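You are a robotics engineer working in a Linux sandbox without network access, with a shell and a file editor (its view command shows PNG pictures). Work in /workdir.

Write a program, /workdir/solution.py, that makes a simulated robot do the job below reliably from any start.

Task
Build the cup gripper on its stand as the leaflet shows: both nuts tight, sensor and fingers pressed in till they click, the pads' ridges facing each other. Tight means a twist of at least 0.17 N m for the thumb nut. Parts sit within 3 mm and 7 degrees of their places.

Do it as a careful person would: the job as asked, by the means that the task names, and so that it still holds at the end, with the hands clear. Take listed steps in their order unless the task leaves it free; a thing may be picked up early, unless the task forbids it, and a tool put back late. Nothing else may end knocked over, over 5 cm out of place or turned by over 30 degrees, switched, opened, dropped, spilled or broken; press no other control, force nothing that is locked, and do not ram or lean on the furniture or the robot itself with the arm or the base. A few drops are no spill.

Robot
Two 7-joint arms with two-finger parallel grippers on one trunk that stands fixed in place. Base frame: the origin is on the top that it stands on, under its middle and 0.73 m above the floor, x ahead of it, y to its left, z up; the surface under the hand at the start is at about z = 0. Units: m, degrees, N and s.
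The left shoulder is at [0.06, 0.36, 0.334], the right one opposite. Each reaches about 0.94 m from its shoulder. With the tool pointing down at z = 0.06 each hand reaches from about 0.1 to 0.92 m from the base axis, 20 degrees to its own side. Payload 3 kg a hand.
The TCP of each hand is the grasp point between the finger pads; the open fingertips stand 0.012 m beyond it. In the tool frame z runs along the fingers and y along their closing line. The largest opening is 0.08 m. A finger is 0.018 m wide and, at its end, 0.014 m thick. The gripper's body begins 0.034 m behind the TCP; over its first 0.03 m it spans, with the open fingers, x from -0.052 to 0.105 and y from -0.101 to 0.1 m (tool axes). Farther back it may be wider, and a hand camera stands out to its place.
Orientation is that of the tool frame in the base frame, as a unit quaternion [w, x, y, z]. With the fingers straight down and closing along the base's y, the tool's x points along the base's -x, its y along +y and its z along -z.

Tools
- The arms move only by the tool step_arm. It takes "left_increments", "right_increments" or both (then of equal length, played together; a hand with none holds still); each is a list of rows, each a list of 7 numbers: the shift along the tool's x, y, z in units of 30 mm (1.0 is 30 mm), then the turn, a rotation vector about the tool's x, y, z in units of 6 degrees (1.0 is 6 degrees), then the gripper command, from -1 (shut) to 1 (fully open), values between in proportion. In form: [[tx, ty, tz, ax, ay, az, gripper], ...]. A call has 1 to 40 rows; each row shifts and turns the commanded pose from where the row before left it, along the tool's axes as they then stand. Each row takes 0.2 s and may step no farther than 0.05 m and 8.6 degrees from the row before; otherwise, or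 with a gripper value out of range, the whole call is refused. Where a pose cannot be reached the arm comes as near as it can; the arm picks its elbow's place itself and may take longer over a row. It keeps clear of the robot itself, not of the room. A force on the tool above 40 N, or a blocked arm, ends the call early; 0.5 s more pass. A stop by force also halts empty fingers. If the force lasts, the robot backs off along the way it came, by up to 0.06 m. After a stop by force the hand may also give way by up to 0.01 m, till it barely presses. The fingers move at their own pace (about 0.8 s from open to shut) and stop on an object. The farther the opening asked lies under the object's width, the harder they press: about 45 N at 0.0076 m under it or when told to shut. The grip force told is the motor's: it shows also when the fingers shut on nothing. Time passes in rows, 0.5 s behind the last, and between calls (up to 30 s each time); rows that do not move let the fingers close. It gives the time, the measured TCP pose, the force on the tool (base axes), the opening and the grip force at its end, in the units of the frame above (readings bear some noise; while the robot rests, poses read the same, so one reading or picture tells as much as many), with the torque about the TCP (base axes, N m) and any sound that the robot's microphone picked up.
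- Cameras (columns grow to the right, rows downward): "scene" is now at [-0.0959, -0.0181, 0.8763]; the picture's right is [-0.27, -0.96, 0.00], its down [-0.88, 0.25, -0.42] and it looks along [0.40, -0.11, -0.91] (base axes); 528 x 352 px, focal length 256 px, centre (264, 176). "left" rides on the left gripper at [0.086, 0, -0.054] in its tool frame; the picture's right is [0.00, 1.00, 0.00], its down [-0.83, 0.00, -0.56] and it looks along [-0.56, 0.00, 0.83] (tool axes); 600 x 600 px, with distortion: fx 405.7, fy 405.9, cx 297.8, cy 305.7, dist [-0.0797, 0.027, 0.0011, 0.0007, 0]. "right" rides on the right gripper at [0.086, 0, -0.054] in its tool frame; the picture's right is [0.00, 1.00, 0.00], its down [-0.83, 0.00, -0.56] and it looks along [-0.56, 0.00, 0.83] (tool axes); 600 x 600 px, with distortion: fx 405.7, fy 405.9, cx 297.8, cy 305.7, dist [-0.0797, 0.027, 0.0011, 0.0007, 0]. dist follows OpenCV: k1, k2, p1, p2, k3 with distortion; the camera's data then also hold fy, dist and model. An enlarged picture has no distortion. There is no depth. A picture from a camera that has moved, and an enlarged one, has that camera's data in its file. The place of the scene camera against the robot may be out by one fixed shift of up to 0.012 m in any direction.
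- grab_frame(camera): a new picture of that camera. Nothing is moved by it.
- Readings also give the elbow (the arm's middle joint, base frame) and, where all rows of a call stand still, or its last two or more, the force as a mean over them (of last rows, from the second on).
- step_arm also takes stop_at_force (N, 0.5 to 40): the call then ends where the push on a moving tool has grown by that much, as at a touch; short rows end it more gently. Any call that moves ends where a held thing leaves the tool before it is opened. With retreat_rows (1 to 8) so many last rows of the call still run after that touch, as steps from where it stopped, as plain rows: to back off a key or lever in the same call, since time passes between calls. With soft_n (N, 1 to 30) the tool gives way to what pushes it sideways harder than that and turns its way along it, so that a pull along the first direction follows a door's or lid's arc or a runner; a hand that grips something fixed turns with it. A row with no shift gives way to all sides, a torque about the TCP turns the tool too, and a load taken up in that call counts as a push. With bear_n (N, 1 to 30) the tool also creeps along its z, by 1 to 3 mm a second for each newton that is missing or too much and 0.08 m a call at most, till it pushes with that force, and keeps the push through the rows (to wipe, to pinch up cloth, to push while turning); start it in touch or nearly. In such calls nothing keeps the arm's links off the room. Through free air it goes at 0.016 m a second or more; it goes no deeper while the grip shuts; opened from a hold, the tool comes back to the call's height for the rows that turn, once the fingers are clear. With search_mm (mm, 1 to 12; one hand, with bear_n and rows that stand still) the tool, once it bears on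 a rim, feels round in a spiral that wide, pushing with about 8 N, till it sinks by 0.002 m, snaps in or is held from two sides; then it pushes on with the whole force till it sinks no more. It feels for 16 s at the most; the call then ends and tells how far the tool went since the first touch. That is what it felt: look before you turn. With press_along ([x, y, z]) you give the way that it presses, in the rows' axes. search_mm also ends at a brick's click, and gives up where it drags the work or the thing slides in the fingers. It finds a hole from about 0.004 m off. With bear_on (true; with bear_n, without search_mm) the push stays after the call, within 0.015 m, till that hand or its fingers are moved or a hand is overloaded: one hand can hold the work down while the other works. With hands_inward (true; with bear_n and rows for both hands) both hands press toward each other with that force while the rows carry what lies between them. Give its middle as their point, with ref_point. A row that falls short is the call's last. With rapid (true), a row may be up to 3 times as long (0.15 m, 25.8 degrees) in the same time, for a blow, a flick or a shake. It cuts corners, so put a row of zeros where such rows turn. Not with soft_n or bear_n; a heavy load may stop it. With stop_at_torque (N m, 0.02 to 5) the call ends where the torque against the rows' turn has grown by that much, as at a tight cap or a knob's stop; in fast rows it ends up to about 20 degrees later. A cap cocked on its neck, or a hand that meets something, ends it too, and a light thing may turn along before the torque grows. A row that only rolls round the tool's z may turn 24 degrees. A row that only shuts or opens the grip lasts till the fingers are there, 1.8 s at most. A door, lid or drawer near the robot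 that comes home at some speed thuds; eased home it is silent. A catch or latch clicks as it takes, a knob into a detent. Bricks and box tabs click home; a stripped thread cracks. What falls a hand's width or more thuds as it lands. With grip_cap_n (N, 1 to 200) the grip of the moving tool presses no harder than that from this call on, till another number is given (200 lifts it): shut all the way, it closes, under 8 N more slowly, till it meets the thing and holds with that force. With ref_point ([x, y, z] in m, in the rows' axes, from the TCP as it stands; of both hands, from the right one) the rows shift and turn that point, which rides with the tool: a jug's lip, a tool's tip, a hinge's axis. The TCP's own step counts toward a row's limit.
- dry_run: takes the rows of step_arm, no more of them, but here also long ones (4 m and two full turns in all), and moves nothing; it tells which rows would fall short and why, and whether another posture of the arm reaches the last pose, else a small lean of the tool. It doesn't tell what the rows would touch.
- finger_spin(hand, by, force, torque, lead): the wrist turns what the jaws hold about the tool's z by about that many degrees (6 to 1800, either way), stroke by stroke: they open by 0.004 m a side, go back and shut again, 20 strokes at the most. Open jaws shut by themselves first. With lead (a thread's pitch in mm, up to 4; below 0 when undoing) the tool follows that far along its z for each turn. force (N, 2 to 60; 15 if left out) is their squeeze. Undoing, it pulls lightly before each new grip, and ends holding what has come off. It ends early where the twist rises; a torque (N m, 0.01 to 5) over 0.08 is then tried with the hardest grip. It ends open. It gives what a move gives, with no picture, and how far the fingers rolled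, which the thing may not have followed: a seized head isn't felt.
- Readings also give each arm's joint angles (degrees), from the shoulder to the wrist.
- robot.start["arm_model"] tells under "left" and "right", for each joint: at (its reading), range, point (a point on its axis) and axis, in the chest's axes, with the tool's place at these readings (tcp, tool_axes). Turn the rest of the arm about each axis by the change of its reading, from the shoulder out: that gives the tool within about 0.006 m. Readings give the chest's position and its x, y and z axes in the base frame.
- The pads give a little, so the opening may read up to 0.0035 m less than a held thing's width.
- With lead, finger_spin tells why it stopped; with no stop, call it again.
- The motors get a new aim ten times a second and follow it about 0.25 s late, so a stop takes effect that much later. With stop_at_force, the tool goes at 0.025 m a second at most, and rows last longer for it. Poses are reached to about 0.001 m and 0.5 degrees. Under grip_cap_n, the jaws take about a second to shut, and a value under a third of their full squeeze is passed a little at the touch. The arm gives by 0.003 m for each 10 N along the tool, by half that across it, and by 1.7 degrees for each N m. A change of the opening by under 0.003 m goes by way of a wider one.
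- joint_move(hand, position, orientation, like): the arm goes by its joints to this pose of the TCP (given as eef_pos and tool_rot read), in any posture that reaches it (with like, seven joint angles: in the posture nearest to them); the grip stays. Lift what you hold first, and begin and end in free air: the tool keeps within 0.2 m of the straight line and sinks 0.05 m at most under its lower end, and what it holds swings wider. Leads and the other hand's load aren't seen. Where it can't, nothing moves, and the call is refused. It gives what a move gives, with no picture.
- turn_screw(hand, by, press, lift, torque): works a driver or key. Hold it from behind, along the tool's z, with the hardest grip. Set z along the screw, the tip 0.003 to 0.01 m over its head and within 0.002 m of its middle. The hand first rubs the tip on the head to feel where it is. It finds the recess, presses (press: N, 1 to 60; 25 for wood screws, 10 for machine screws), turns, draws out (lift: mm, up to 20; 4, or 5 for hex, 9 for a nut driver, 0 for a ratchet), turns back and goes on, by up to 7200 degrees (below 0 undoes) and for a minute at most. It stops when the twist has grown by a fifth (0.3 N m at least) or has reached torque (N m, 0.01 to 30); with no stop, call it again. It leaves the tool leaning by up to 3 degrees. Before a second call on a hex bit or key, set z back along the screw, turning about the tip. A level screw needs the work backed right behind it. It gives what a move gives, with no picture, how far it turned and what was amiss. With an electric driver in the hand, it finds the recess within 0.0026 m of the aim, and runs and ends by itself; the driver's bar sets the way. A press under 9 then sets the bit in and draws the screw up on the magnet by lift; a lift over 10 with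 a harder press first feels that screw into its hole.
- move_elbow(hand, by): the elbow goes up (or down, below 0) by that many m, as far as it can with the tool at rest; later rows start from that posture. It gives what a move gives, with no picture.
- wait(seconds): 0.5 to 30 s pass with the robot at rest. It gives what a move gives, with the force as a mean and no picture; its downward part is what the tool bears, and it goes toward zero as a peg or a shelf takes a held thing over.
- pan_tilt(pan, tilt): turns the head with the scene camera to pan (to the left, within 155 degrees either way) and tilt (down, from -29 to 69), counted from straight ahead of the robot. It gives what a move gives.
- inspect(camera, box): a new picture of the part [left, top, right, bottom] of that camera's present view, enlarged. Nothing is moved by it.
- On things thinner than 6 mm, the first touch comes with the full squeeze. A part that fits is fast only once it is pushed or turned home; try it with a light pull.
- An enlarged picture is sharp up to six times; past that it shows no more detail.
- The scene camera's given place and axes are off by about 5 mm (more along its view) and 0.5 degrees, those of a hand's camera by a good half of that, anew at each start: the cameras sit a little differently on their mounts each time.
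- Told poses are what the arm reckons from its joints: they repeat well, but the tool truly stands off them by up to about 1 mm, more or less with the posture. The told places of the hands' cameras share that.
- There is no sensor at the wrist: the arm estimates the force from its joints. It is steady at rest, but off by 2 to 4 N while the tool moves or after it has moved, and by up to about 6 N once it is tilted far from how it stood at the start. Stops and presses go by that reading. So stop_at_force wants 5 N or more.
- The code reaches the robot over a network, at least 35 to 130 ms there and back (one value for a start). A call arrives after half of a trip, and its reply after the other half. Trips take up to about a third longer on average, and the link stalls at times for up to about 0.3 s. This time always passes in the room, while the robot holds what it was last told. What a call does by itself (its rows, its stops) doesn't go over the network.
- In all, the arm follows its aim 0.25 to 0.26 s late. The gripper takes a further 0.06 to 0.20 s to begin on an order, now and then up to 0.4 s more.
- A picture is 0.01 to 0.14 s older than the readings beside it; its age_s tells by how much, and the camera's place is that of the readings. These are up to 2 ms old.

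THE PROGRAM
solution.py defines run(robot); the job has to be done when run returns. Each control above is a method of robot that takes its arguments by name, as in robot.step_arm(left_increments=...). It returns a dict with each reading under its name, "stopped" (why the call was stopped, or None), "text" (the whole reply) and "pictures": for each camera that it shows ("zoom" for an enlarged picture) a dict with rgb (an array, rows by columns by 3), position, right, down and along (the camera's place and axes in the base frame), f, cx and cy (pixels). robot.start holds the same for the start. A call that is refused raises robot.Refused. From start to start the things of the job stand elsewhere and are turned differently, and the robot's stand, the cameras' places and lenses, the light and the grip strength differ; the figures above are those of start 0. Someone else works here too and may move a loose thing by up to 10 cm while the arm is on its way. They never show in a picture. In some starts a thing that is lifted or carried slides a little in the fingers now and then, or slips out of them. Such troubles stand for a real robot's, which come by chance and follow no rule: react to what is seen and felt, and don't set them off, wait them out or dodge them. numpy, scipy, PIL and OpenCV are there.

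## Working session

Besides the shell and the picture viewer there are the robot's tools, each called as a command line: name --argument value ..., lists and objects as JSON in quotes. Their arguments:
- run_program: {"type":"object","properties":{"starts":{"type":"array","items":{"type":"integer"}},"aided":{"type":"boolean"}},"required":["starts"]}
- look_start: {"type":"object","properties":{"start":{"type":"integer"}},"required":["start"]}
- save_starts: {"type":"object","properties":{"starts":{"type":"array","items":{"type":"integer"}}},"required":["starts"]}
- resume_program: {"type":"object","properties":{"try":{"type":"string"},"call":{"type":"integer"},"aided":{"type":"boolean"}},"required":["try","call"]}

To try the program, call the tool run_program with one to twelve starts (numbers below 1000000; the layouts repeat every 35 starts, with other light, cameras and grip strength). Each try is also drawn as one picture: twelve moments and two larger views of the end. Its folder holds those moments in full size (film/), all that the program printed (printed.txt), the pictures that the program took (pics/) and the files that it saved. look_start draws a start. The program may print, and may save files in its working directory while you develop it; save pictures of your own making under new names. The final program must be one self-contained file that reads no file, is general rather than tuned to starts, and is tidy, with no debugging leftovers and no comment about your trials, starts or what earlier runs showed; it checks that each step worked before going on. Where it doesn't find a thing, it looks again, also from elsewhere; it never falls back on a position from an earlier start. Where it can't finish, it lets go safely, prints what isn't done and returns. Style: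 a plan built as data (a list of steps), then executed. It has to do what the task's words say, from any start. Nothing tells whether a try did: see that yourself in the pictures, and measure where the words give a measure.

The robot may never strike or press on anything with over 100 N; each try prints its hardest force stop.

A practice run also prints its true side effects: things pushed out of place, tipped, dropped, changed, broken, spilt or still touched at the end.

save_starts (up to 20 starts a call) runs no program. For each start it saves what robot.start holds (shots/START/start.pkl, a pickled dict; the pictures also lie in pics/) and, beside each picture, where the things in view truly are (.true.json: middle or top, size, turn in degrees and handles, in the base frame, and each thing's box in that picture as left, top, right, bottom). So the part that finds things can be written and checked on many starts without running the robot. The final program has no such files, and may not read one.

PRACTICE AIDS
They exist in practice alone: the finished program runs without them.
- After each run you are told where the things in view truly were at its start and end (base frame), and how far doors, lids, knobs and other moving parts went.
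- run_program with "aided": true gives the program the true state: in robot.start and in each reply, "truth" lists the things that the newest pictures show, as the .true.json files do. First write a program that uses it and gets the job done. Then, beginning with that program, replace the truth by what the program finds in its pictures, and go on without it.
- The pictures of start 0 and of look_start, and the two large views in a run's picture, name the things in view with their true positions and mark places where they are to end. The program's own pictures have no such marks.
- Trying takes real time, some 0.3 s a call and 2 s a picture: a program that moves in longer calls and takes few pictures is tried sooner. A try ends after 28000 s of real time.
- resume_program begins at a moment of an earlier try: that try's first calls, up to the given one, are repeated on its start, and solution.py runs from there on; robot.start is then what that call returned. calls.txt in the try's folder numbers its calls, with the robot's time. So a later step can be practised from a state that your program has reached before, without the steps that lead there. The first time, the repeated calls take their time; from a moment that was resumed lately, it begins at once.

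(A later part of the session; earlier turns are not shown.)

```bash
cd /workdir && cat src/40_arm.py src/60_planning.py
```

```text
# -------------------------------------------------------------------- arms

POINTING_DOWN = np.diag([-1.0, 1.0, -1.0, 1.0])
FULL_OPENING = 80.0
FINGERTIP = 12.0
PAD = 18.0
RELEASE = 5.0
ROW_UNITS = (30, 30, 30, 6, 6, 6)
MOST_ROWS = 40
JOINT_MARGINS = (6, 6, 6, 3, 6, 6, 8)


def hand_pose(x, y, z, yaw, tilt=0.0):
    """The tool pointing down. Its camera looks along `yaw`, and more steeply with `tilt`."""
    return level(x, y, z, yaw) @ POINTING_DOWN @ twist((0, 0, 0, 0, tilt, 0))


@functools.lru_cache
def jaws(opening):
    """The fingers and the palm, in the tool's frame."""
    return Body([box(half_x, half_y, top, tip, y=side * (opening / 2 + half_y)) for side in (-1, 1)
                 for half_x, half_y, top, tip in ((9, 7.25, -6, FINGERTIP), (11, 10.5, -34, -6))]
                + [box(21, 103, -100, -34)])


@functools.lru_cache
def whole_hand(opening):
    """The jaws with the box behind them, the camera and the wrist."""
    return Body(jaws(opening).solids + [box(17, 21, -80, -33, x=-37), box(44, 24, -100, -40, x=65),
                                        Prism(circle(75, corners=12), -300, -100)])


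def backed(tool, distance):
    """The tool's pose, drawn back along its fingers."""
    return tool @ level(z=-distance)


def line(start, goal, stride=40.0):
    """Poses along a straight line, without the start."""
    step = offset(start, goal)
    count = int(np.ceil(max(norm(step[:3]) / stride, norm(step[3:]) / 7.5, 1e-6)))
    return [start @ twist(step * (i + 1) / count) for i in range(count)]


def camera_frame(picture):
    axes = np.c_[picture["right"], picture["down"], picture["along"]]
    return frame(1000 * np.asarray(picture["position"]), Rotation.from_matrix(axes).as_matrix())


class Chain:
    """The joints of one arm."""

    def __init__(self, model, chest):
        self.rest, self.range = np.array(model["at"]), np.array(model["range"])
        self.points = 1000 * (np.array(model["point"]) + chest)
        self.axes = unit(np.array(model["axis"]))
        self.tool = frame(1000 * (np.array(model["tcp"]) + chest), np.array(model["tool_axes"]).T)
        self.base = self.points[0, :2]

    def forward(self, joints):
        """The tool's frame, and a point and the direction of each joint's axis."""
        turn, shift, points, axes = np.eye(3), np.zeros(3), [], []
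        for point, axis, angle in zip(self.points, self.axes, joints - self.rest):
            points.append(turn @ point + shift)
            axes.append(turn @ axis)
            turn = turn @ rotation(axis * angle)
            shift = points[-1] - turn @ point
        return frame(shift, turn) @ self.tool, np.array(points), np.array(axes)

    def links(self, joints):
        """Roomy (body, pose) pairs round the upper arm, the forearm and the hand."""
        tool, points, _ = self.forward(joints)
        pairs = []
        for a, b, radius in ((points[1], points[3], 115), (points[3], points[5], 100), (points[5], points[6], 75)):
            axes = Rotation.align_vectors([b - a], [(0, 0, 1)])[0].as_matrix()
            pairs.append((Body([Prism(circle(radius, corners=8), -80, norm(b - a) + 80)]), frame(a, axes)))
        return pairs + [(whole_hand(FULL_OPENING), tool)]

    def bearing(self, pose):
        x, y = pose[:2, 3] - self.base
        return np.degrees(np.arctan2(y, x))

    def solve(self, pose, near=None, swings=(0,)):
        """Joint angles for the pose: near the given ones, or else with the elbow as upright as can be. Or None."""
        if near is not None:
            return self.converge(pose, near, 0)
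        sense = np.sign(self.axes[0, 2])
        bearing = self.bearing(pose)
        roll = -sense * wrap(np.degrees(np.arctan2(-pose[0, 1], pose[1, 1])) - bearing)
        for swing in swings:
            seed = [sense * bearing - 70 * swing, -40 if swing else 10, 50 * swing, 165 if swing else 135,
                    80 * swing, 60 if swing else 35, roll - 90 * swing]
            seed[6] = self.range[6].mean() + wrap(seed[6] - self.range[6].mean())
            joints = self.converge(pose, np.array(seed, float), 0 if swing else 6)
            if joints is not None:
                return joints
        return None

    def converge(self, pose, joints, upright_turns):
        low, high = (self.range + np.outer(JOINT_MARGINS, (1, -1))).T
        joints = np.clip(joints, low, high)
        for turn in range(30):
            tool, points, axes = self.forward(joints)
            error = np.r_[(pose[:3, 3] - tool[:3, 3]) / 300, cv2.Rodrigues(pose[:3, :3] @ tool[:3, :3].T)[0][:, 0]]
            if turn >= upright_turns and norm(error) < 1e-3:
                return joints
            jacobian = np.r_[np.cross(axes, tool[:3, 3] - points).T / 300, axes.T]
            wish = np.eye(7)[2] * -0.5 * np.radians(joints[2]) * (turn < upright_turns)
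            for _ in range(2):
                inverse = jacobian.T @ inv(jacobian @ jacobian.T + 1e-3 * np.eye(6))
                step = np.degrees(inverse @ error + wish - inverse @ jacobian @ wish)
                stuck = ((joints <= low) & (step < 0)) | ((joints >= high) & (step > 0))
                if not stuck.any():
                    break
                jacobian = jacobian * ~stuck
            joints = np.clip(joints + step * min(1.0, 20 / max(abs(step).max(), 1e-6)), low, high)
        return None


class Arm:
    """One arm with its gripper and camera. `aim` is the pose that it was last told to take.

    Each arm is a little off in its own way, so each keeps the pose at which it has found the `stand`."""

    def __init__(self, robot, name):
        self.robot, self.name = robot, name
        self.chain = Chain(robot.start["arm_model"][name], np.array(robot.start["chest position"]))
        self.side = 1 if name == "left" else -1
        self.lens, self.clicked = robot.start["pictures"][name], False
        self.read(robot.start)
        self.aim, self.opening, self.load, self.still = self.pose, FULL_OPENING, None, True
        self.stand = None
        self.mount = inv(self.pose) @ camera_frame(self.lens)
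        self.parking = level(*self.chain.base, 0, 60 * self.side) @ hand_pose(420, 0, 380, 0)

    def read(self, reply):
        w, x, y, z = reply[self.name + "_tool_rot"]
        self.pose = frame(1000 * np.array(reply[self.name + "_eef_pos"]), Rotation.from_quat([x, y, z, w]).as_matrix())
        self.width = 1000 * reply[self.name + "_width"]
        self.joints = np.array(reply[self.name + "_joint angles"])
        self.force, self.torque = np.array(reply[self.name + "_contact_force"]), np.array(reply[self.name + "_ft_torque"])
        self.clicked |= any(sound in str(reply.get("heard")) for sound in ("snap", "click"))
        self.text = reply["text"]  # dev
        self.reply = reply  # dev
        return reply

    def call(self, control, **arguments):
        self.still = control == "wait"
        return self.read(getattr(self.robot, control)(**arguments))

    def rows(self, poses):
        grip = float(np.clip(2 * self.opening / FULL_OPENING - 1, -1, 1))
        steps = [offset(a, b) / ROW_UNITS for a, b in zip([self.aim] + poses, poses)]
        return {self.name + "_increments": [[*step.tolist(), grip] for step in steps]}

    def play(self, poses, **options):
        """Steps through the poses, one row each. Tells whether it got to the last one.

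        Rows only add up, so `aim` is drawn toward where the hand arrives in free air, lest it drift."""
        for first in range(0, len(poses), MOST_ROWS):
            some = poses[first:first + MOST_ROWS]
            stopped = self.call("step_arm", **self.rows(some), **options)["stopped"]
            error = offset(some[-1], self.pose)
            if stopped or norm(error[:3]) > 12 or norm(error[3:]) > 5:
                trace("   stop", self.name, (stopped or self.text[:200])[:110], error)  # dev
                self.aim = self.pose
                return False
            moved, self.aim = norm(some[-1][:3, 3] - self.aim[:3, 3]), some[-1]
            trace("   # err", self.name, round(moved), self.pose[:3, 3] - self.aim[:3, 3], self.force)  # dev
            if moved > 5 and norm(self.force) < 4.5:
                self.aim = frame(0.4 * (self.pose[:3, 3] - self.aim[:3, 3])) @ self.aim
        return True

    def bear_down(self, force, **options):
        """Presses straight down with that force, and eases off."""
        self.call("step_arm", **self.rows([self.aim] * 8), bear_n=force, press_along=(-self.aim[2, :3]).tolist(), **options)
        trace("   bore", force, self.pose[:3, 3] - self.aim[:3, 3], self.force, self.text.split("time:")[0][:300])  # dev
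        self.aim = self.pose

    def move(self, *goals, stride=40.0, **options):
        poses = [self.aim]
        for goal in goals:
            poses += line(poses[-1], goal, stride)
        return self.play(poses[1:], **options)

    def follow(self, path):
        """Moves along closely spaced poses in rows of full length."""
        kept = [self.aim]
        for pose, after in zip(path, path[1:]):
            if len(line(kept[-1], after)) > 1:
                kept.append(pose)
        return self.move(*kept[1:], path[-1])

    def can_follow(self, path):
        """Whether the robot finds that it can take the path without touching itself."""
        some = [path[int(i)] for i in np.linspace(0, len(path) - 1, min(len(path), MOST_ROWS))]
        try:
            text = self.robot.dry_run(**self.rows(some))["text"]
        except self.robot.Refused as e:
            trace("   refused", e)  # dev
            return False
        if "every row is in reach" not in text: trace("   dry", text[:400])  # dev
        return "every row is in reach" in text

    def settle(self, goal):
        """Goes to a pose nearby, and takes out some of the miss if friction leaves a large one."""
        if not self.move(goal, stride=10, stop_at_force=12):
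            return False
        trace("   miss", self.pose[:3, 3] - goal[:3, 3])  # dev
        return gap(self.pose, goal) < 0.6 or self.move(goal)

    def roll(self, centre, angle):
        """Moves the hand's axis onto that of `centre`, and rolls it to that angle from it."""
        now = yaw_of(inv(centre) @ self.aim)
        angles = np.linspace(now, angle, 1 + int(np.ceil(abs(angle - now) / 23)))
        return self.play([centre @ level(yaw=each) for each in angles])

    def set_opening(self, opening, **options):
        self.opening = float(np.clip(opening, 0, FULL_OPENING))
        return self.play([self.aim], **options)

    def jump(self, pose):
        """Goes through free air by the joints. Tells whether it got there."""
        joints = self.chain.solve(pose)
        if joints is None:
            return False
        x, y, z, w = Rotation.from_matrix(pose[:3, :3]).as_quat().tolist()
        try:
            self.call("joint_move", hand=self.name, position=(pose[:3, 3] / 1000).tolist(),
                      orientation=[w, x, y, z], like=joints.tolist())
        except self.robot.Refused:
            return False
        arrived = norm(offset(pose, self.pose)) < 4
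        self.aim = pose if arrived else self.pose
        return arrived

    def picture(self, corners):
        """An enlarged picture of that part of the hand camera's view, taken at rest."""
        if not self.still:
            self.call("wait", seconds=0.5)
        reply = self.robot.inspect(camera=self.name, box=[int(round(corner)) for corner in corners])
        return View(reply["pictures"]["zoom"], self.pose @ self.mount)

    def look(self, points, margin=6.0):
        """An enlarged picture that holds the points."""
        local = apply(inv(self.pose @ self.mount), points)
        flat = local[:, :2] / np.maximum(local[:, 2:], 20)
        squared = np.minimum(np.sum(flat ** 2, axis=1, keepdims=True), 1.5)
        bent = flat * (1 + self.lens["dist"][0] * squared + self.lens["dist"][1] * squared ** 2)
        pixels = self.lens["f"] * bent + (self.lens["cx"], self.lens["cy"])
        size = self.lens["rgb"].shape[0]
        low, high = np.clip(pixels.min(axis=0), 0, size), np.clip(pixels.max(axis=0), 0, size)
        half = np.clip((high - low).max() / 2 + margin * self.lens["f"] / max(local[:, 2].mean(), 20), 50, size / 2)
        middle = np.clip((low + high) / 2, half, size - half)
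        return self.picture(np.r_[middle - half, middle + half])

    def screens(self):
        """What of the hand and its load may hide things from its camera."""
        return [(jaws(round(self.width)), self.pose)] + ([self.load.seen_from(self.pose).solid] if self.load else [])
# ---------------------------------------------------------------- planning

STAND_OFF = 70.0
LIFT_OFF = dict(finger=22)
ALL_ROUND = tuple(range(0, 360, 15))
ACROSS = (90, 270)
TILTS = ((0, 12, 24, -12), (36, 45, -22), (50, 56))
SKEWS = ((0,), (-15, 15), (-30, 30))
TRAVEL_HEIGHTS = (90, 150, 220, 280, 340)
PLACES = np.array(list(itertools.product(range(200, 561, 30), range(-390, 391, 30))), float)
HUBS = np.array(list(itertools.product((300, 420), (-220, 0, 220), (260,))), float)


@dataclass(frozen=True)
class Grip:
    """The part's width between the jaws, the fingertips' height on it, and the hand's yaws and place along it."""
    width: float
    tips: float
    yaws: tuple = (0, 180)
    x: float = 0.0
    for_fitting: bool = True

    def tool(self, part, yaw, tilt):
        """The hand on the part, clear of the table; None where the jaws would not close level or get no hold."""
        closing = part.pose[:3, :3] @ rotation((0, 0, yaw))[:, 1]
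        reach = PAD / 2 * (np.cos(np.radians(tilt)) + abs(np.sin(np.radians(tilt))))
        pad = apply(part.pose, (self.x, 0, self.tips + reach))
        tool = backed(hand_pose(*pad, np.degrees(np.arctan2(-closing[0], closing[1])), tilt), FINGERTIP - PAD / 2)
        rise = max(2 - apply(tool, whole_hand(FULL_OPENING).corners)[:, 2].min(), 0)
        if abs(closing[2]) > 0.1 or pad[2] + rise - reach > part.corners[:, 2].max() - 4.5:
            return None
        return lifted(tool, rise)


GRIPS = dict(
    disc=[Grip(58, 3, ALL_ROUND)],
    ring=[Grip(58, 2.5, ALL_ROUND)],
    motor=[Grip(58, 20, ALL_ROUND)],
    rail=[Grip(52, 4)] + [Grip(52, 4, x=x, for_fitting=False) for x in (-25, 25, -50, 50)],
    pinion=[Grip(16, 5, ALL_ROUND)],
    slide=[Grip(38, 12.5), Grip(38, 5, for_fitting=False), Grip(24, 11, ACROSS, for_fitting=False)],
    stop=[Grip(20, 12.5), Grip(20, 5, for_fitting=False), Grip(12, 5, ACROSS, for_fitting=False)],
    cover=[Grip(52, 2), Grip(64, 2, ACROSS, for_fitting=False)],
    nut=[Grip(22, 5, ALL_ROUND)],
    sensor=[Grip(14, 14, ALL_ROUND), Grip(14, 21, ALL_ROUND)],
    finger=[Grip(22, 36), Grip(8, 36, ACROSS)],
    pad=[Grip(31, 12), Grip(24, 12, ACROSS, 3, for_fitting=False)],
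)


@dataclass(eq=False)
class Grasp:
    """One way to take a part: with which arm, where the tool goes, and how far the jaws are open on the way.

    Jaws that come at a skew turn the part as they shut."""
    arm: Arm
    part: Thing
    grip: Grip
    tool: np.ndarray
    skew: float
    opening: float
    cost: float

    @property
    def load(self):
        """The part in the tool's frame."""
        return Load(self.part.kind, inv(self.tool) @ self.part.pose, grip=self.grip, tipped=is_tipped(self.part.pose))


@dataclass(eq=False)
class Load(Thing):
    """A part in the jaws, with its pose in the tool's frame. `bias` is what a fit of it is off by when it has not slid."""
    grip: Grip = None
    tipped: bool = False
    bias: np.ndarray = field(default_factory=level)


def strain(arm, obstacles, *poses):
    """How awkward a run of tool poses is for the arm with its elbow up; infinite where it is out of reach."""
    joints, worst = None, 0.0
    for pose in poses:
        joints = arm.chain.solve(pose, joints)
        if joints is None or abs(joints[2]) > 25 or not obstacles.clear_of_forearm(arm.chain.forward(joints)[1]):
            return np.inf
        spare = np.minimum(joints - arm.chain.range[:, 0], arm.chain.range[:, 1] - joints)
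        worst = max(worst, np.sum(np.maximum(20 - spare, 0)) + max(50 - joints[3], 0) + abs(joints[2]) / 2)
    return worst


def way_out(tool, kind):
    """The poses by which a part is lifted off the table or out of its socket."""
    return [lifted(backed(tool, distance), LIFT_OFF.get(kind, 6)) for distance in (0, 12, 30, STAND_OFF)]


def grasps(part, obstacles, tilts, skews=(0,)):
    """The ways to take the part. `obstacles` holds those of each arm."""
    for arm, grip, tilt, skew in itertools.product(obstacles, GRIPS[part.kind], tilts, skews):
        for yaw in grip.yaws if skew == 0 or grip.yaws is not ALL_ROUND else ():
            tool = grip.tool(part, yaw + skew, tilt)
            cost = np.inf if tool is None else strain(arm, obstacles[arm], tool, backed(tool, STAND_OFF + 10))
            if cost == np.inf:
                continue
            width = (grip.width + PAD * abs(np.sin(np.radians(skew)))) / np.cos(np.radians(skew))
            for slack in (14, 8, 5):
                opening = min(width + slack, FULL_OPENING)
                room = min(obstacles[arm].hand_room(backed(tool, way), opening) for way in (0, 20, 45, STAND_OFF))
                if room > 1.5:
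                    break
            cost += abs(tilt) + abs(skew) + abs(grip.x) / 3 + 2 * (14 - slack) + 40 / (1 + max(room, 0))
            grasp = Grasp(arm, part, grip, tool, skew, opening, cost)
            if room > 0 and opening > width + 4 and all(obstacles[arm].hand_room(pose, grip.width, grasp.load) > -1
                                                        for pose in way_out(tool, part.kind)[1:]):
                yield grasp


@dataclass(eq=False)
class Fitting:
    """How a held part goes on the stand: its seat in the stand's frame, and how far above it the jaws let go."""
    seat: np.ndarray
    drop: float
    cost: float


def best_fitting(arm, load, step, table, obstacles):
    """The easiest way to bring a part, as it is held, to one of the step's open seats; or None."""
    turns, found = np.array(step.turns), []
    if load.grip.yaws is ALL_ROUND and LOOKS[load.kind].period < 90:
        turns = turns - yaw_of(inv(load.pose) @ level(yaw=90)) + 90
    for seat, turn in itertools.product(table.open_seats(step) if load.grip.for_fitting else (), turns):
        tool = table.stand @ seat @ level(yaw=turn) @ inv(load.pose)
        lean = np.degrees(np.arccos(min(-tool[2, 2], 1)))
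        if lean > step.lean:
            continue
        rolls = [level(yaw=roll) for roll in step.rolls]
        cost = strain(arm, obstacles, lifted(tool, step.entry + 40), tool, *(tool @ roll for roll in rolls))
        for drop in np.arange(0, step.drop + 0.1, 1.0) if cost < np.inf else ():
            if all(obstacles.hand_room(backed(lifted(tool, drop), way), load.grip.width + slack) > 0.4
                   for way, slack in ((0, -1), (0, RELEASE), (15, RELEASE), (45, RELEASE))):
                found.append(Fitting(seat @ level(yaw=turn), drop, cost + lean + 2 * drop))
                break
    return min(found, key=lambda fitting: fitting.cost, default=None)


def resting(shape, pose):
    """The pose on the table, over the origin, that lies nearest to this one."""
    up = pose[2, :3]
    face = np.sign(up) * (abs(up) == abs(up).max())
    turn = Rotation.align_vectors([(0, 0, 1)], [pose[:3, :3] @ face])[0].as_matrix() @ pose[:3, :3]
    corners = shape.corners @ turn.T
    return frame((*-(turn @ shape.middle)[:2], -corners[:, 2].min()), turn)


def sweep(chain, first, last, start, goal):
    """Tool poses from start to goal along the path that the joints take from their first angles to their last."""
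    shares = np.linspace(0, 1, 2 + int(abs(last - first).max() / 2.5))
    poses = [chain.forward(first + share * (last - first))[0] for share in shares]
    before, after = offset(poses[0], start), offset(poses[-1], goal)
    poses = [pose @ twist(before + share * (after - before)) for pose, share in zip(poses, shares)]
    return [lifted(pose, start[2, 3] + share * (goal[2, 3] - start[2, 3]) - pose[2, 3])
            for pose, share in zip(poses, shares)]


def leg(chain, start, joints, goal, room):
    """Closely spaced poses that lead the tool to the goal, as low as `room` allows; or None."""
    def raised(pose, solve):
        ends = [pose] + [backed(pose, (pose[2, 3] - height) / min(pose[2, 2], -0.5))
                         for height in TRAVEL_HEIGHTS if height > pose[2, 3] + 10]
        return [(end, angles) for end in ends for angles in [solve(end)] if angles is not None]

    tight = [(end, min(room(end), 2) - 1) for end in (start, goal)]

    def clear(pose):
        return room(pose) >= min(PLENTY - 2, *(least + norm(pose[:3, 3] - end[:3, 3]) / 20 if gap(pose, end) > 5 else least
                                               for end, least in tight))

    pairs = itertools.product(raised(start, lambda pose: chain.solve(pose, joints)), raised(goal, chain.solve))
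    for (up, first), (over, last) in sorted(pairs, key=lambda pair: pair[0][0][2, 3] + pair[1][0][2, 3]):
        path = line(start, up, 20) + sweep(chain, first, last, up, over) + line(over, goal, 20)
        if all(clear(pose) for pose in path[len(path) // 2::3] + path):
            return path
    return None


def routes(arm, goal, obstacles, opening):
    """Ways for the hand to the goal: the direct one, then those on which it turns at a place with more room."""
    def room(pose):
        return obstacles.hand_room(pose, opening, arm.load)

    hubs = sorted(HUBS, key=lambda hub: norm(hub - arm.aim[:3, 3]) + norm(hub - goal[:3, 3]))
    for stations in [[goal]] + [[frame(hub, arm.aim[:3, :3]), frame(hub, goal[:3, :3]), goal] for hub in hubs]:
        path, joints = [arm.aim], arm.joints
        for station in stations:
            poses = leg(arm.chain, path[-1], joints, station, room) if station is goal or room(station) > 5 else None
            if poses is None:
                break
            path, joints = path + poses, arm.chain.solve(station)
        else:
            yield path[1:]
```

```bash
cd /workdir && cat src/70_survey.py src/80_plan.py; cat build.sh devhook.py
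```

```text
# ----------------------------------------------------- getting about, looking

WHOLE = (0, 0, 600, 600)
QUARTERS = [(x, y, x + 340, y + 340) for y in (0, 200) for x in (0, 260)]
HALVES = [(0, 90, 350, 440), (250, 90, 600, 440)]
LOOKOUTS = [((310, 110, 400, 0, 34), QUARTERS), ((400, 120, 380, 0, 12), HALVES),
            ((430, 420, 380, 0, 12), HALVES), ((350, 430, 400, 0, 34), QUARTERS)]
MORE_LOOKOUTS = [((300, 100, 300, -90, 20), QUARTERS), ((480, 180, 320, -70, 20), QUARTERS),
                 ((520, 380, 320, 0, 20), QUARTERS), ((360, 440, 300, 60, 20), QUARTERS)]
CALIBRATION = [(-170, 0, 20), (-85, 15, -20), (0, 30, -50), (0, 0, -10), (85, 0, 10)]


class Setback(Exception):
    """Something did not go as planned."""


class NoWay(Setback):
    """A hand cannot get to a pose. It has not set out."""


class Surveyor:
    """Moves the hands about, one at a time, and keeps the knowledge of the table up to date."""

    def __init__(self, robot, expected):
        self.robot, self.table = robot, Table(expected)
        self.arms, self.active = [Arm(robot, name) for name in ("left", "right")], None

    def travel(self, arm, goal, opening=None):
        if self.active not in (None, arm):
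            self.park()
        ways = routes(arm, goal, self.table.obstacles(arm), max(arm.width, opening or 0))
        path = next(filter(arm.can_follow, ways), None)
        if path is None:
            raise NoWay(f"the {arm.name} hand has no way there")
        self.active, arm.opening = arm, opening or arm.opening
        if not arm.follow(path):
            raise Setback(f"the {arm.name} hand was stopped on its way")

    def park(self):
        if self.active:
            self.travel(self.active, self.active.parking)
            self.active = None

    def look_round(self, arm, corners=WHOLE):
        view, screens = arm.picture(corners), self.table.screens(arm)
        self.table.take_in(view, screens)
        show("round", view, self.table.loose + [self.table.leaflet], arm.screens())  # dev
        view.cache.clear()
        return view

    def sweep(self, arm, lookouts):
        """Looks over the arm's side of the table. Gives the pictures, each with what hid things in it."""
        views = []
        for (x, y, z, yaw, tilt), tiles in lookouts:
            with contextlib.suppress(Setback):
                self.travel(arm, hand_pose(x, y * arm.side, z, yaw * arm.side, tilt), FULL_OPENING)
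                views += [(self.look_round(arm, tile), arm.screens()) for tile in tiles]
        return views

    def overlook(self):
        """Finds the leaflet, the stand and the notebook roughly, with the head's camera."""
        table = self.table
        screens = [(TRUNK["left"], np.eye(4))] + [link for arm in self.arms for link in arm.chain.links(arm.joints)]
        for pan in (0, -20, 20):
            self.robot.pan_tilt(pan=pan, tilt=65)
            self.robot.wait(seconds=0.5)
            picture = self.robot.grab_frame(camera="scene")["pictures"]["scene"]
            whole = View(picture, camera_frame(picture))
            table.leaflet, stands = detect_leaflet(whole, screens), []
            for middle in np.array([(350, 0, 0), (560, 400, 0), (560, -400, 0)]):
                half = 250 * whole.scale(middle) * whole.size / whole.size[0]
                pixel = np.clip(whole.project(middle), half, whole.size - half)
                corners = [int(round(corner)) for corner in (*(pixel - half), *(pixel + half))]
                picture = self.robot.inspect(camera="scene", box=corners)["pictures"]["zoom"]
                view = View(picture, camera_frame(picture))
                stands += detect(view, "stand", screens + [table.leaflet.solid])
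                table.take_in(view, screens + [table.leaflet.solid], {"notebook"})
            stands = [stand for stand in stands if stand.score > 0.3]
            if stands and table.leaflet.score > 0.35:
                table.stand = upright(max(stands, key=lambda stand: stand.score).pose)
                return
        raise Setback("the stand and the leaflet are not to be seen")

    def sight_stand(self, arm, reach):
        """The stand's pose as the hand's camera shows it, and the weights of its six freedoms."""
        shape, screens = SHAPES["stand"], arm.screens()
        view = arm.look(apply(self.table.stand, shape.corners), reach)
        poses = [self.table.stand @ level(yaw=yaw) for yaw in np.arange(-4, 4.1, 1.0)]
        guesses = [fit([(view, screens)], shape, pose, (9, 9, 6, 1, 1, 3), (4, 3, 2, 1.5, 1, 0.7, 0.5, 0.35, 0.35))
                   for _, pose in search(view, shape, poses, FLAT, reach, 1.5, screens, 3)]
        pose = max(guesses, key=lambda guess: edge_score(view, shape, guess, screens), default=None)
        if pose is None or edge_score(view, shape, pose, screens) < 0.35:
            raise Setback("the stand does not show in the hand's camera")
        show("stand", view, [Thing("stand", pose)], screens)  # dev
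        rows = 0.3 * edge_equations(view, shape, pose, screens, 0.35)[0]
        doubt = inv(rows.T @ rows) + np.diag([0.25, 0.25, 0.25, 0.07, 0.07, 0.07]) ** 2
        return pose, np.linalg.cholesky(inv(doubt)).T

    def calibrate(self, arm):
        """Finds where the camera sits on the hand, from pictures of the stand taken from all round."""
        table, sightings = self.table, []
        for turn, tilt, back in CALIBRATION:
            spot = level(*table.stand[:2, 3], 0, arm.chain.bearing(table.stand) + turn)
            with contextlib.suppress(Setback):
                self.travel(arm, spot @ hand_pose(-back, 0, 190, 0, tilt), FULL_OPENING)
                pose, weights = self.sight_stand(arm, 16 if sightings else 36)
                camera, table.stand = arm.pose @ arm.mount, upright(pose)
                sightings.append((camera, inv(camera) @ pose, weights))
        if len(sightings) < 3:
            raise Setback(f"the {arm.name} camera could not be calibrated")

        def misses(values):
            stand, change = table.stand @ twist(values[6:]), twist(values[:6])
            return np.concatenate([weights @ offset(stand, camera @ change @ seen) for camera, seen, weights in sightings]
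                                  + [values / (4, 4, 4, 0.4, 0.4, 0.4, 20, 20, 0.6, 0.05, 0.05, 9)])

        values = least_squares(misses, np.zeros(12), loss="soft_l1", f_scale=2).x
        trace("cal", arm.name, len(sightings), values, round(np.sum(misses(values) ** 2), 1))  # dev
        arm.mount, table.stand = arm.mount @ twist(values[:6]), upright(table.stand @ twist(values[6:]))
        arm.stand = table.stand

    def survey(self):
        """Clears the head's view, calibrates both hand cameras, and finds what is on the table."""
        table = self.table
        for arm in self.arms:
            arm.move(lifted(arm.aim, max(0, arm.parking[2, 3] - arm.aim[2, 3])))
        for arm in self.arms * 2:
            if gap(arm.pose, arm.parking) > 20:
                arm.jump(arm.parking)
        if any(gap(arm.pose, arm.parking) > 20 for arm in self.arms):
            raise Setback("the arms could not be moved aside")
        self.overlook()
        views, from_head = [], table.stand
        for arm in self.arms:
            self.calibrate(arm)
            if not views:
                shift = frame(table.stand[:3, 3] - from_head[:3, 3])
                table.leaflet, table.loose = table.leaflet.seen_from(shift), [t.seen_from(shift) for t in table.loose]
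            views += self.sweep(arm, LOOKOUTS)
        before = table.leaflet.pose  # dev
        table.leaflet.pose = fit(views, *table.leaflet.solid, (10, 1, 10, 0, 2, 0), (12, 8, 5, 3, 2, 2))
        trace("leaflet", table.leaflet.pose[:2, 3], offset(before, table.leaflet.pose))  # dev
        trace("found", listing(table.loose))  # dev
# -------------------------------------------------------------------- plan

@dataclass(frozen=True)
class Step:
    """One picture of the leaflet.

    seats:  where its parts go, in the stand's frame (x along the rods)
    onto:   the part that guides them in
    entry:  how far above its seat a part meets that guide
    drop:   how far it may slide down by itself, where the hand cannot follow
    snap:   the last bit of the way, which takes `fasten`
    turns:  the turns in the seat that make no difference
    lean:   how far from upright the hand may be
    aside:  how far to the side the part is held to look past it
    rolls:  the turns of the hand that must be within reach
    via:    where a part that lies on its side is stood up first"""
    name: str
    kind: str
    seats: list
    onto: str
    entry: float
    drop: float = 2
    snap: float = 0
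    fasten: object = None
    turns: tuple = (0, 180)
    lean: float = 26
    aside: float = 55
    rolls: tuple = ()
    via: object = None

    def carry_out(self, builder):
        builder.add_parts(self)


@dataclass(frozen=True)
class Chore:
    """Work between the pictures of the leaflet."""
    name: str
    carry_out: object


def pair(x, z):
    return [level(-x, 0, z), level(x, 0, z, 180)]


ON_A_NUT = Step("standing the sensor up", "sensor", pair(ROD, 124.6), "nut", entry=0, drop=0, turns=ALL_ROUND, lean=52)
PLAN = [
    Chore("looking over the table", Builder.survey),
    Chore("making room round the stand", Builder.make_room),
    Step("adapter disc", "disc", [level(z=28)], "stand", entry=87, drop=50, lean=14),
    Step("light ring", "ring", [level(z=40)], "stand", entry=75, drop=38, lean=14),
    Step("motor block", "motor", [level(z=50)], "stand", entry=65, drop=12),
    Chore("making room under the rail", Builder.make_room),
    Step("rail housing", "rail", [level(z=80)], "stand", entry=35, aside=85),
    Step("pinion", "pinion", [level(z=88)], "motor", entry=10, drop=8, lean=14),
    Step("toothed slides", "slide", pair(50, 88), "rail", entry=11, turns=(0,)),
    Step("end stops", "stop", pair(72.5, 88), "rail", entry=11),
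    Step("cover plate", "cover", [level(z=99)], "stand", entry=16, aside=75),
    Step("thumb nuts", "nut", pair(ROD, 109), "stand", entry=6, snap=3.6, lean=3,
         fasten=Builder.screw_down, rolls=(-STROKE, STROKE)),
    Chore("checking the first nut", Builder.retighten),
    Step("cup sensor", "sensor", [level(z=100.5)], "cover", entry=8.5, snap=2, lean=40,
         fasten=Builder.click_home, via=ON_A_NUT),
    Step("fingers", "finger", pair(50, 95.3), "slide", entry=15, snap=2, fasten=Builder.click_home),
    Step("cup pads", "pad", pair(50, 136.8), "finger", entry=30, snap=3, turns=(0,), fasten=Builder.press_home),
]


def run(robot):
    builder = Builder(robot, [step for step in PLAN if isinstance(step, Step)])
    builder = resumed(robot) or builder  # dev
    for done, step in enumerate(PLAN):
        if done < DEV["step"]: continue  # dev
        DEV["step"] = done  # dev
        try:
            step.carry_out(builder)
        except (Setback, robot.Refused) as trouble:
            print(f"Stopped at {step.name}: {trouble}. Not done: {', '.join(rest.name for rest in PLAN[done:])}.")
            break
    else:
        print("The cup gripper is built.")
    builder.withdraw()
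#!/bin/bash
# build.sh            : final solution.py (lines ending in "# dev" dropped)
# build.sh lib.py     : same, for import
# build.sh dev [file] : solution.py with dev lines, devhook.py and an optional extra file
python3 - "$@" <<'PY'
import sys,glob
a=sys.argv[1:]; dev=a[:1]==['dev']
t='\n\n'.join(open(f).read().rstrip('\n')+'\n' for f in sorted(glob.glob('/workdir/src/[0-9][0-9]_*.py')))
if dev: t+='\n'+''.join(open('/workdir/'+f).read() for f in ['devhook.py']+a[1:])
else: t=''.join(l for l in t.splitlines(True) if not l.rstrip().endswith('# dev'))
open('/workdir/'+(a[0] if a and not dev else 'solution.py'),'w').write(t)
PY

# ---- dev hooks
import pickle,os,sys,time,traceback
np.set_printoptions(precision=2,suppress=True,linewidth=220)
DEV=dict(n=0,calls=0,fast=False,resume=None,t=0,after=None,keep=False,step=0,seen=set())
LOG=open('log.txt','w'); TRUTH=open('truth.txt','w')
def trace(*a): print('%4d'%DEV['t'],*a,file=LOG,flush=True)
def listing(T): return ' '.join('%s(%d,%d,%d|%.2f)'%(t.kind,*t.pose[:2,3],yaw_of(t.pose),t.score) for t in T)
def describe(P,n=0):
    if P[2,2]<0: return '[%d %d %d yaw %d tilt %d]'%(*P[:3,3],np.degrees(np.arctan2(-P[0,1],P[1,1])),np.degrees(np.arcsin(P[2,0])))
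    return str(np.round([*P[:3,3],yaw_of(P)],n))
def sound(arm): return [l for l in arm.text.split('\n') if 'sound' in l.lower() or 'hear' in l.lower()]
def show(tag,view,things,screens=()):
    im=(255*(view.rgb[:,:,::-1]/255.)**.7).astype('u1').copy()
    for k,t in enumerate(things):
        px=view.outline(t.shape,t.pose,list(screens)+[o.solid for o in things if o is not t and len(things)<20 and tag=='aside'])[1]
        for u,v in px: cv2.circle(im,(int(round(u*16)),int(round(v*16))),12,(255,0,255),-1,cv2.LINE_AA,4)
        if tag=='round' and len(px): cv2.putText(im,'%s %.2f'%(t.kind,t.score),tuple(int(c) for c in px.mean(0)),0,.45,(0,255,255),1,cv2.LINE_AA)
    DEV['n']+=1; name='o%03d_%s_%s'%(DEV['n'],tag,things[0].kind if tag not in('round','aside') else '')
    cv2.imwrite(name+'.jpg',im); trace('   #',name)
    if tag!='round' or DEV['keep']: pickle.dump((dict(jpg=cv2.imencode('.png' if DEV['keep'] else '.jpg',view.rgb,[1,95])[1],f=view.f,cx=view.centre[0]+.5,cy=view.centre[1]+.5),view.pose,[(t.kind,t.pose) for t in things],[(next((k for k in SHAPES if SHAPES[k] is b),None) or ('trunk' if b in TRUNK.values() else float(2*b.solids[0].outline[:,1].max())),p) for b,p in screens]),open(name+'.pkl','wb'))
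class Counted:
    def __init__(s,robot): s.r=robot; s.start=robot.start; s.Refused=robot.Refused
    def __getattr__(s,name):
        def f(**k):
            DEV['calls']+=1; r=getattr(s.r,name)(**k); DEV['t']=r.get('time',DEV['t'])
            for t in r.get('truth') or []:
                key=(t['name'],*np.round(np.array(t['centre'])/.004),round(t['tilt']/10))
                if key not in DEV['seen']: DEV['seen'].add(key); print('%4d'%DEV['t'],t['name'],np.round(np.array(t['centre'])*1000,1),t['yaw'],t['tilt'],file=TRUTH,flush=True)
            extra={k:v for k,v in r.items() if not k.startswith(('left','right','chest','head','every row','stopped')) and 'times;' not in k and k not in('stopped','text','time','pictures','truth')}
            if extra: trace('   EXTRA',name,extra)
            elif name!='dry_run' and any(w in r.get('text','') for w in ('click','thud','crack')): trace('   TEXT',r['text'][:150],r['text'][-150:])
            return r
        return f
def flat(x):
    if isinstance(x,Thing): return ('T',type(x).__name__,{k:flat(v) for k,v in vars(x).items()})
    if isinstance(x,Grip): return ('G',vars(x))
    return [flat(y) for y in x] if isinstance(x,list) else x
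def unflat(x):
    if isinstance(x,tuple) and x[0]=='T': return globals()[x[1]](**{k:unflat(v) for k,v in x[2].items()})
    if isinstance(x,tuple) and x[0]=='G': return Grip(**x[1])
    return [unflat(y) for y in x] if isinstance(x,list) else x
def checkpoint(b,tag,loc=None):
    for a in b.arms: a.call('wait',seconds=.5) if a is b.active and tag=='lowered' else None
    trace('== checkpoint',tag,'call',DEV['calls'])
    pickle.dump(dict(table={k:flat(v) for k,v in vars(b.table).items()},arms=[{k:flat(v) for k,v in vars(a).items() if k not in('robot','chain','reply')} for a in b.arms],
      active=b.active and b.active.name,step=DEV['step'],nuts=[(a.name,c) for a,c in b.nuts],model=DEV['start'],seat=loc and loc.get('seat'),fseat=loc and loc['fitting'].seat),open('state%d.pkl'%DEV['calls'],'wb'))
    if DEV.get('until')==tag or DEV.get('until')==(tag,loc and loc['step'].kind): raise SystemExit
def fail_fast(e):
    trace('SETBACK',e)
    if DEV['fast']: raise SystemExit
def restore(robot):
    run_,call=DEV['resume']; S=pickle.load(open('/workdir/runs/%s/state%d.pkl'%(run_,call),'rb'))
    robot.start=DEV['start']=S['model']; b=Builder(robot,[s for s in PLAN if isinstance(s,Step)]); DEV['calls']=call
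    vars(b.table).update({k:unflat(v) for k,v in S['table'].items()})
    for a,d in zip(b.arms,S['arms']): vars(a).update({k:unflat(v) for k,v in d.items()})
    arm={a.name:a for a in b.arms}
    b.active=arm.get(S['active']); b.S=S; b.nuts=[(arm[n],c) for n,c in S.get('nuts',[])]
    if 'step' in S: DEV['step']=S['step']
    else:
        for t in b.table.built[1:]: b.table.expected[t.kind]-=1
        DEV['step']=next(i for i,s in enumerate(PLAN) if isinstance(s,Step) and b.table.open_seats(s))
    for a in b.arms: a.stand=a.stand if a.stand is not None else level(359.8,-149.4,0,90)
    return b
def resumed(robot):
    if not DEV['resume']: return None
    b=restore(robot)
    if DEV['after']: DEV['after'](b)
    return b
real_run=run
def run(robot):
    robot=Counted(robot)
    if robot.start['time']<1: DEV['resume']=None
    if DEV['resume']: robot.start=pickle.load(open('/workdir/runs/%s/state%d.pkl'%DEV['resume'],'rb'))['model']
    DEV['start']={k:v for k,v in robot.start.items() if k!='truth'}
    try: real_run(robot)
    except SystemExit: pass
    except Exception: trace('CRASH',traceback.format_exc()); print('crash',traceback.format_exc()[-600:])
    finally: trace('end',DEV['calls'])
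```

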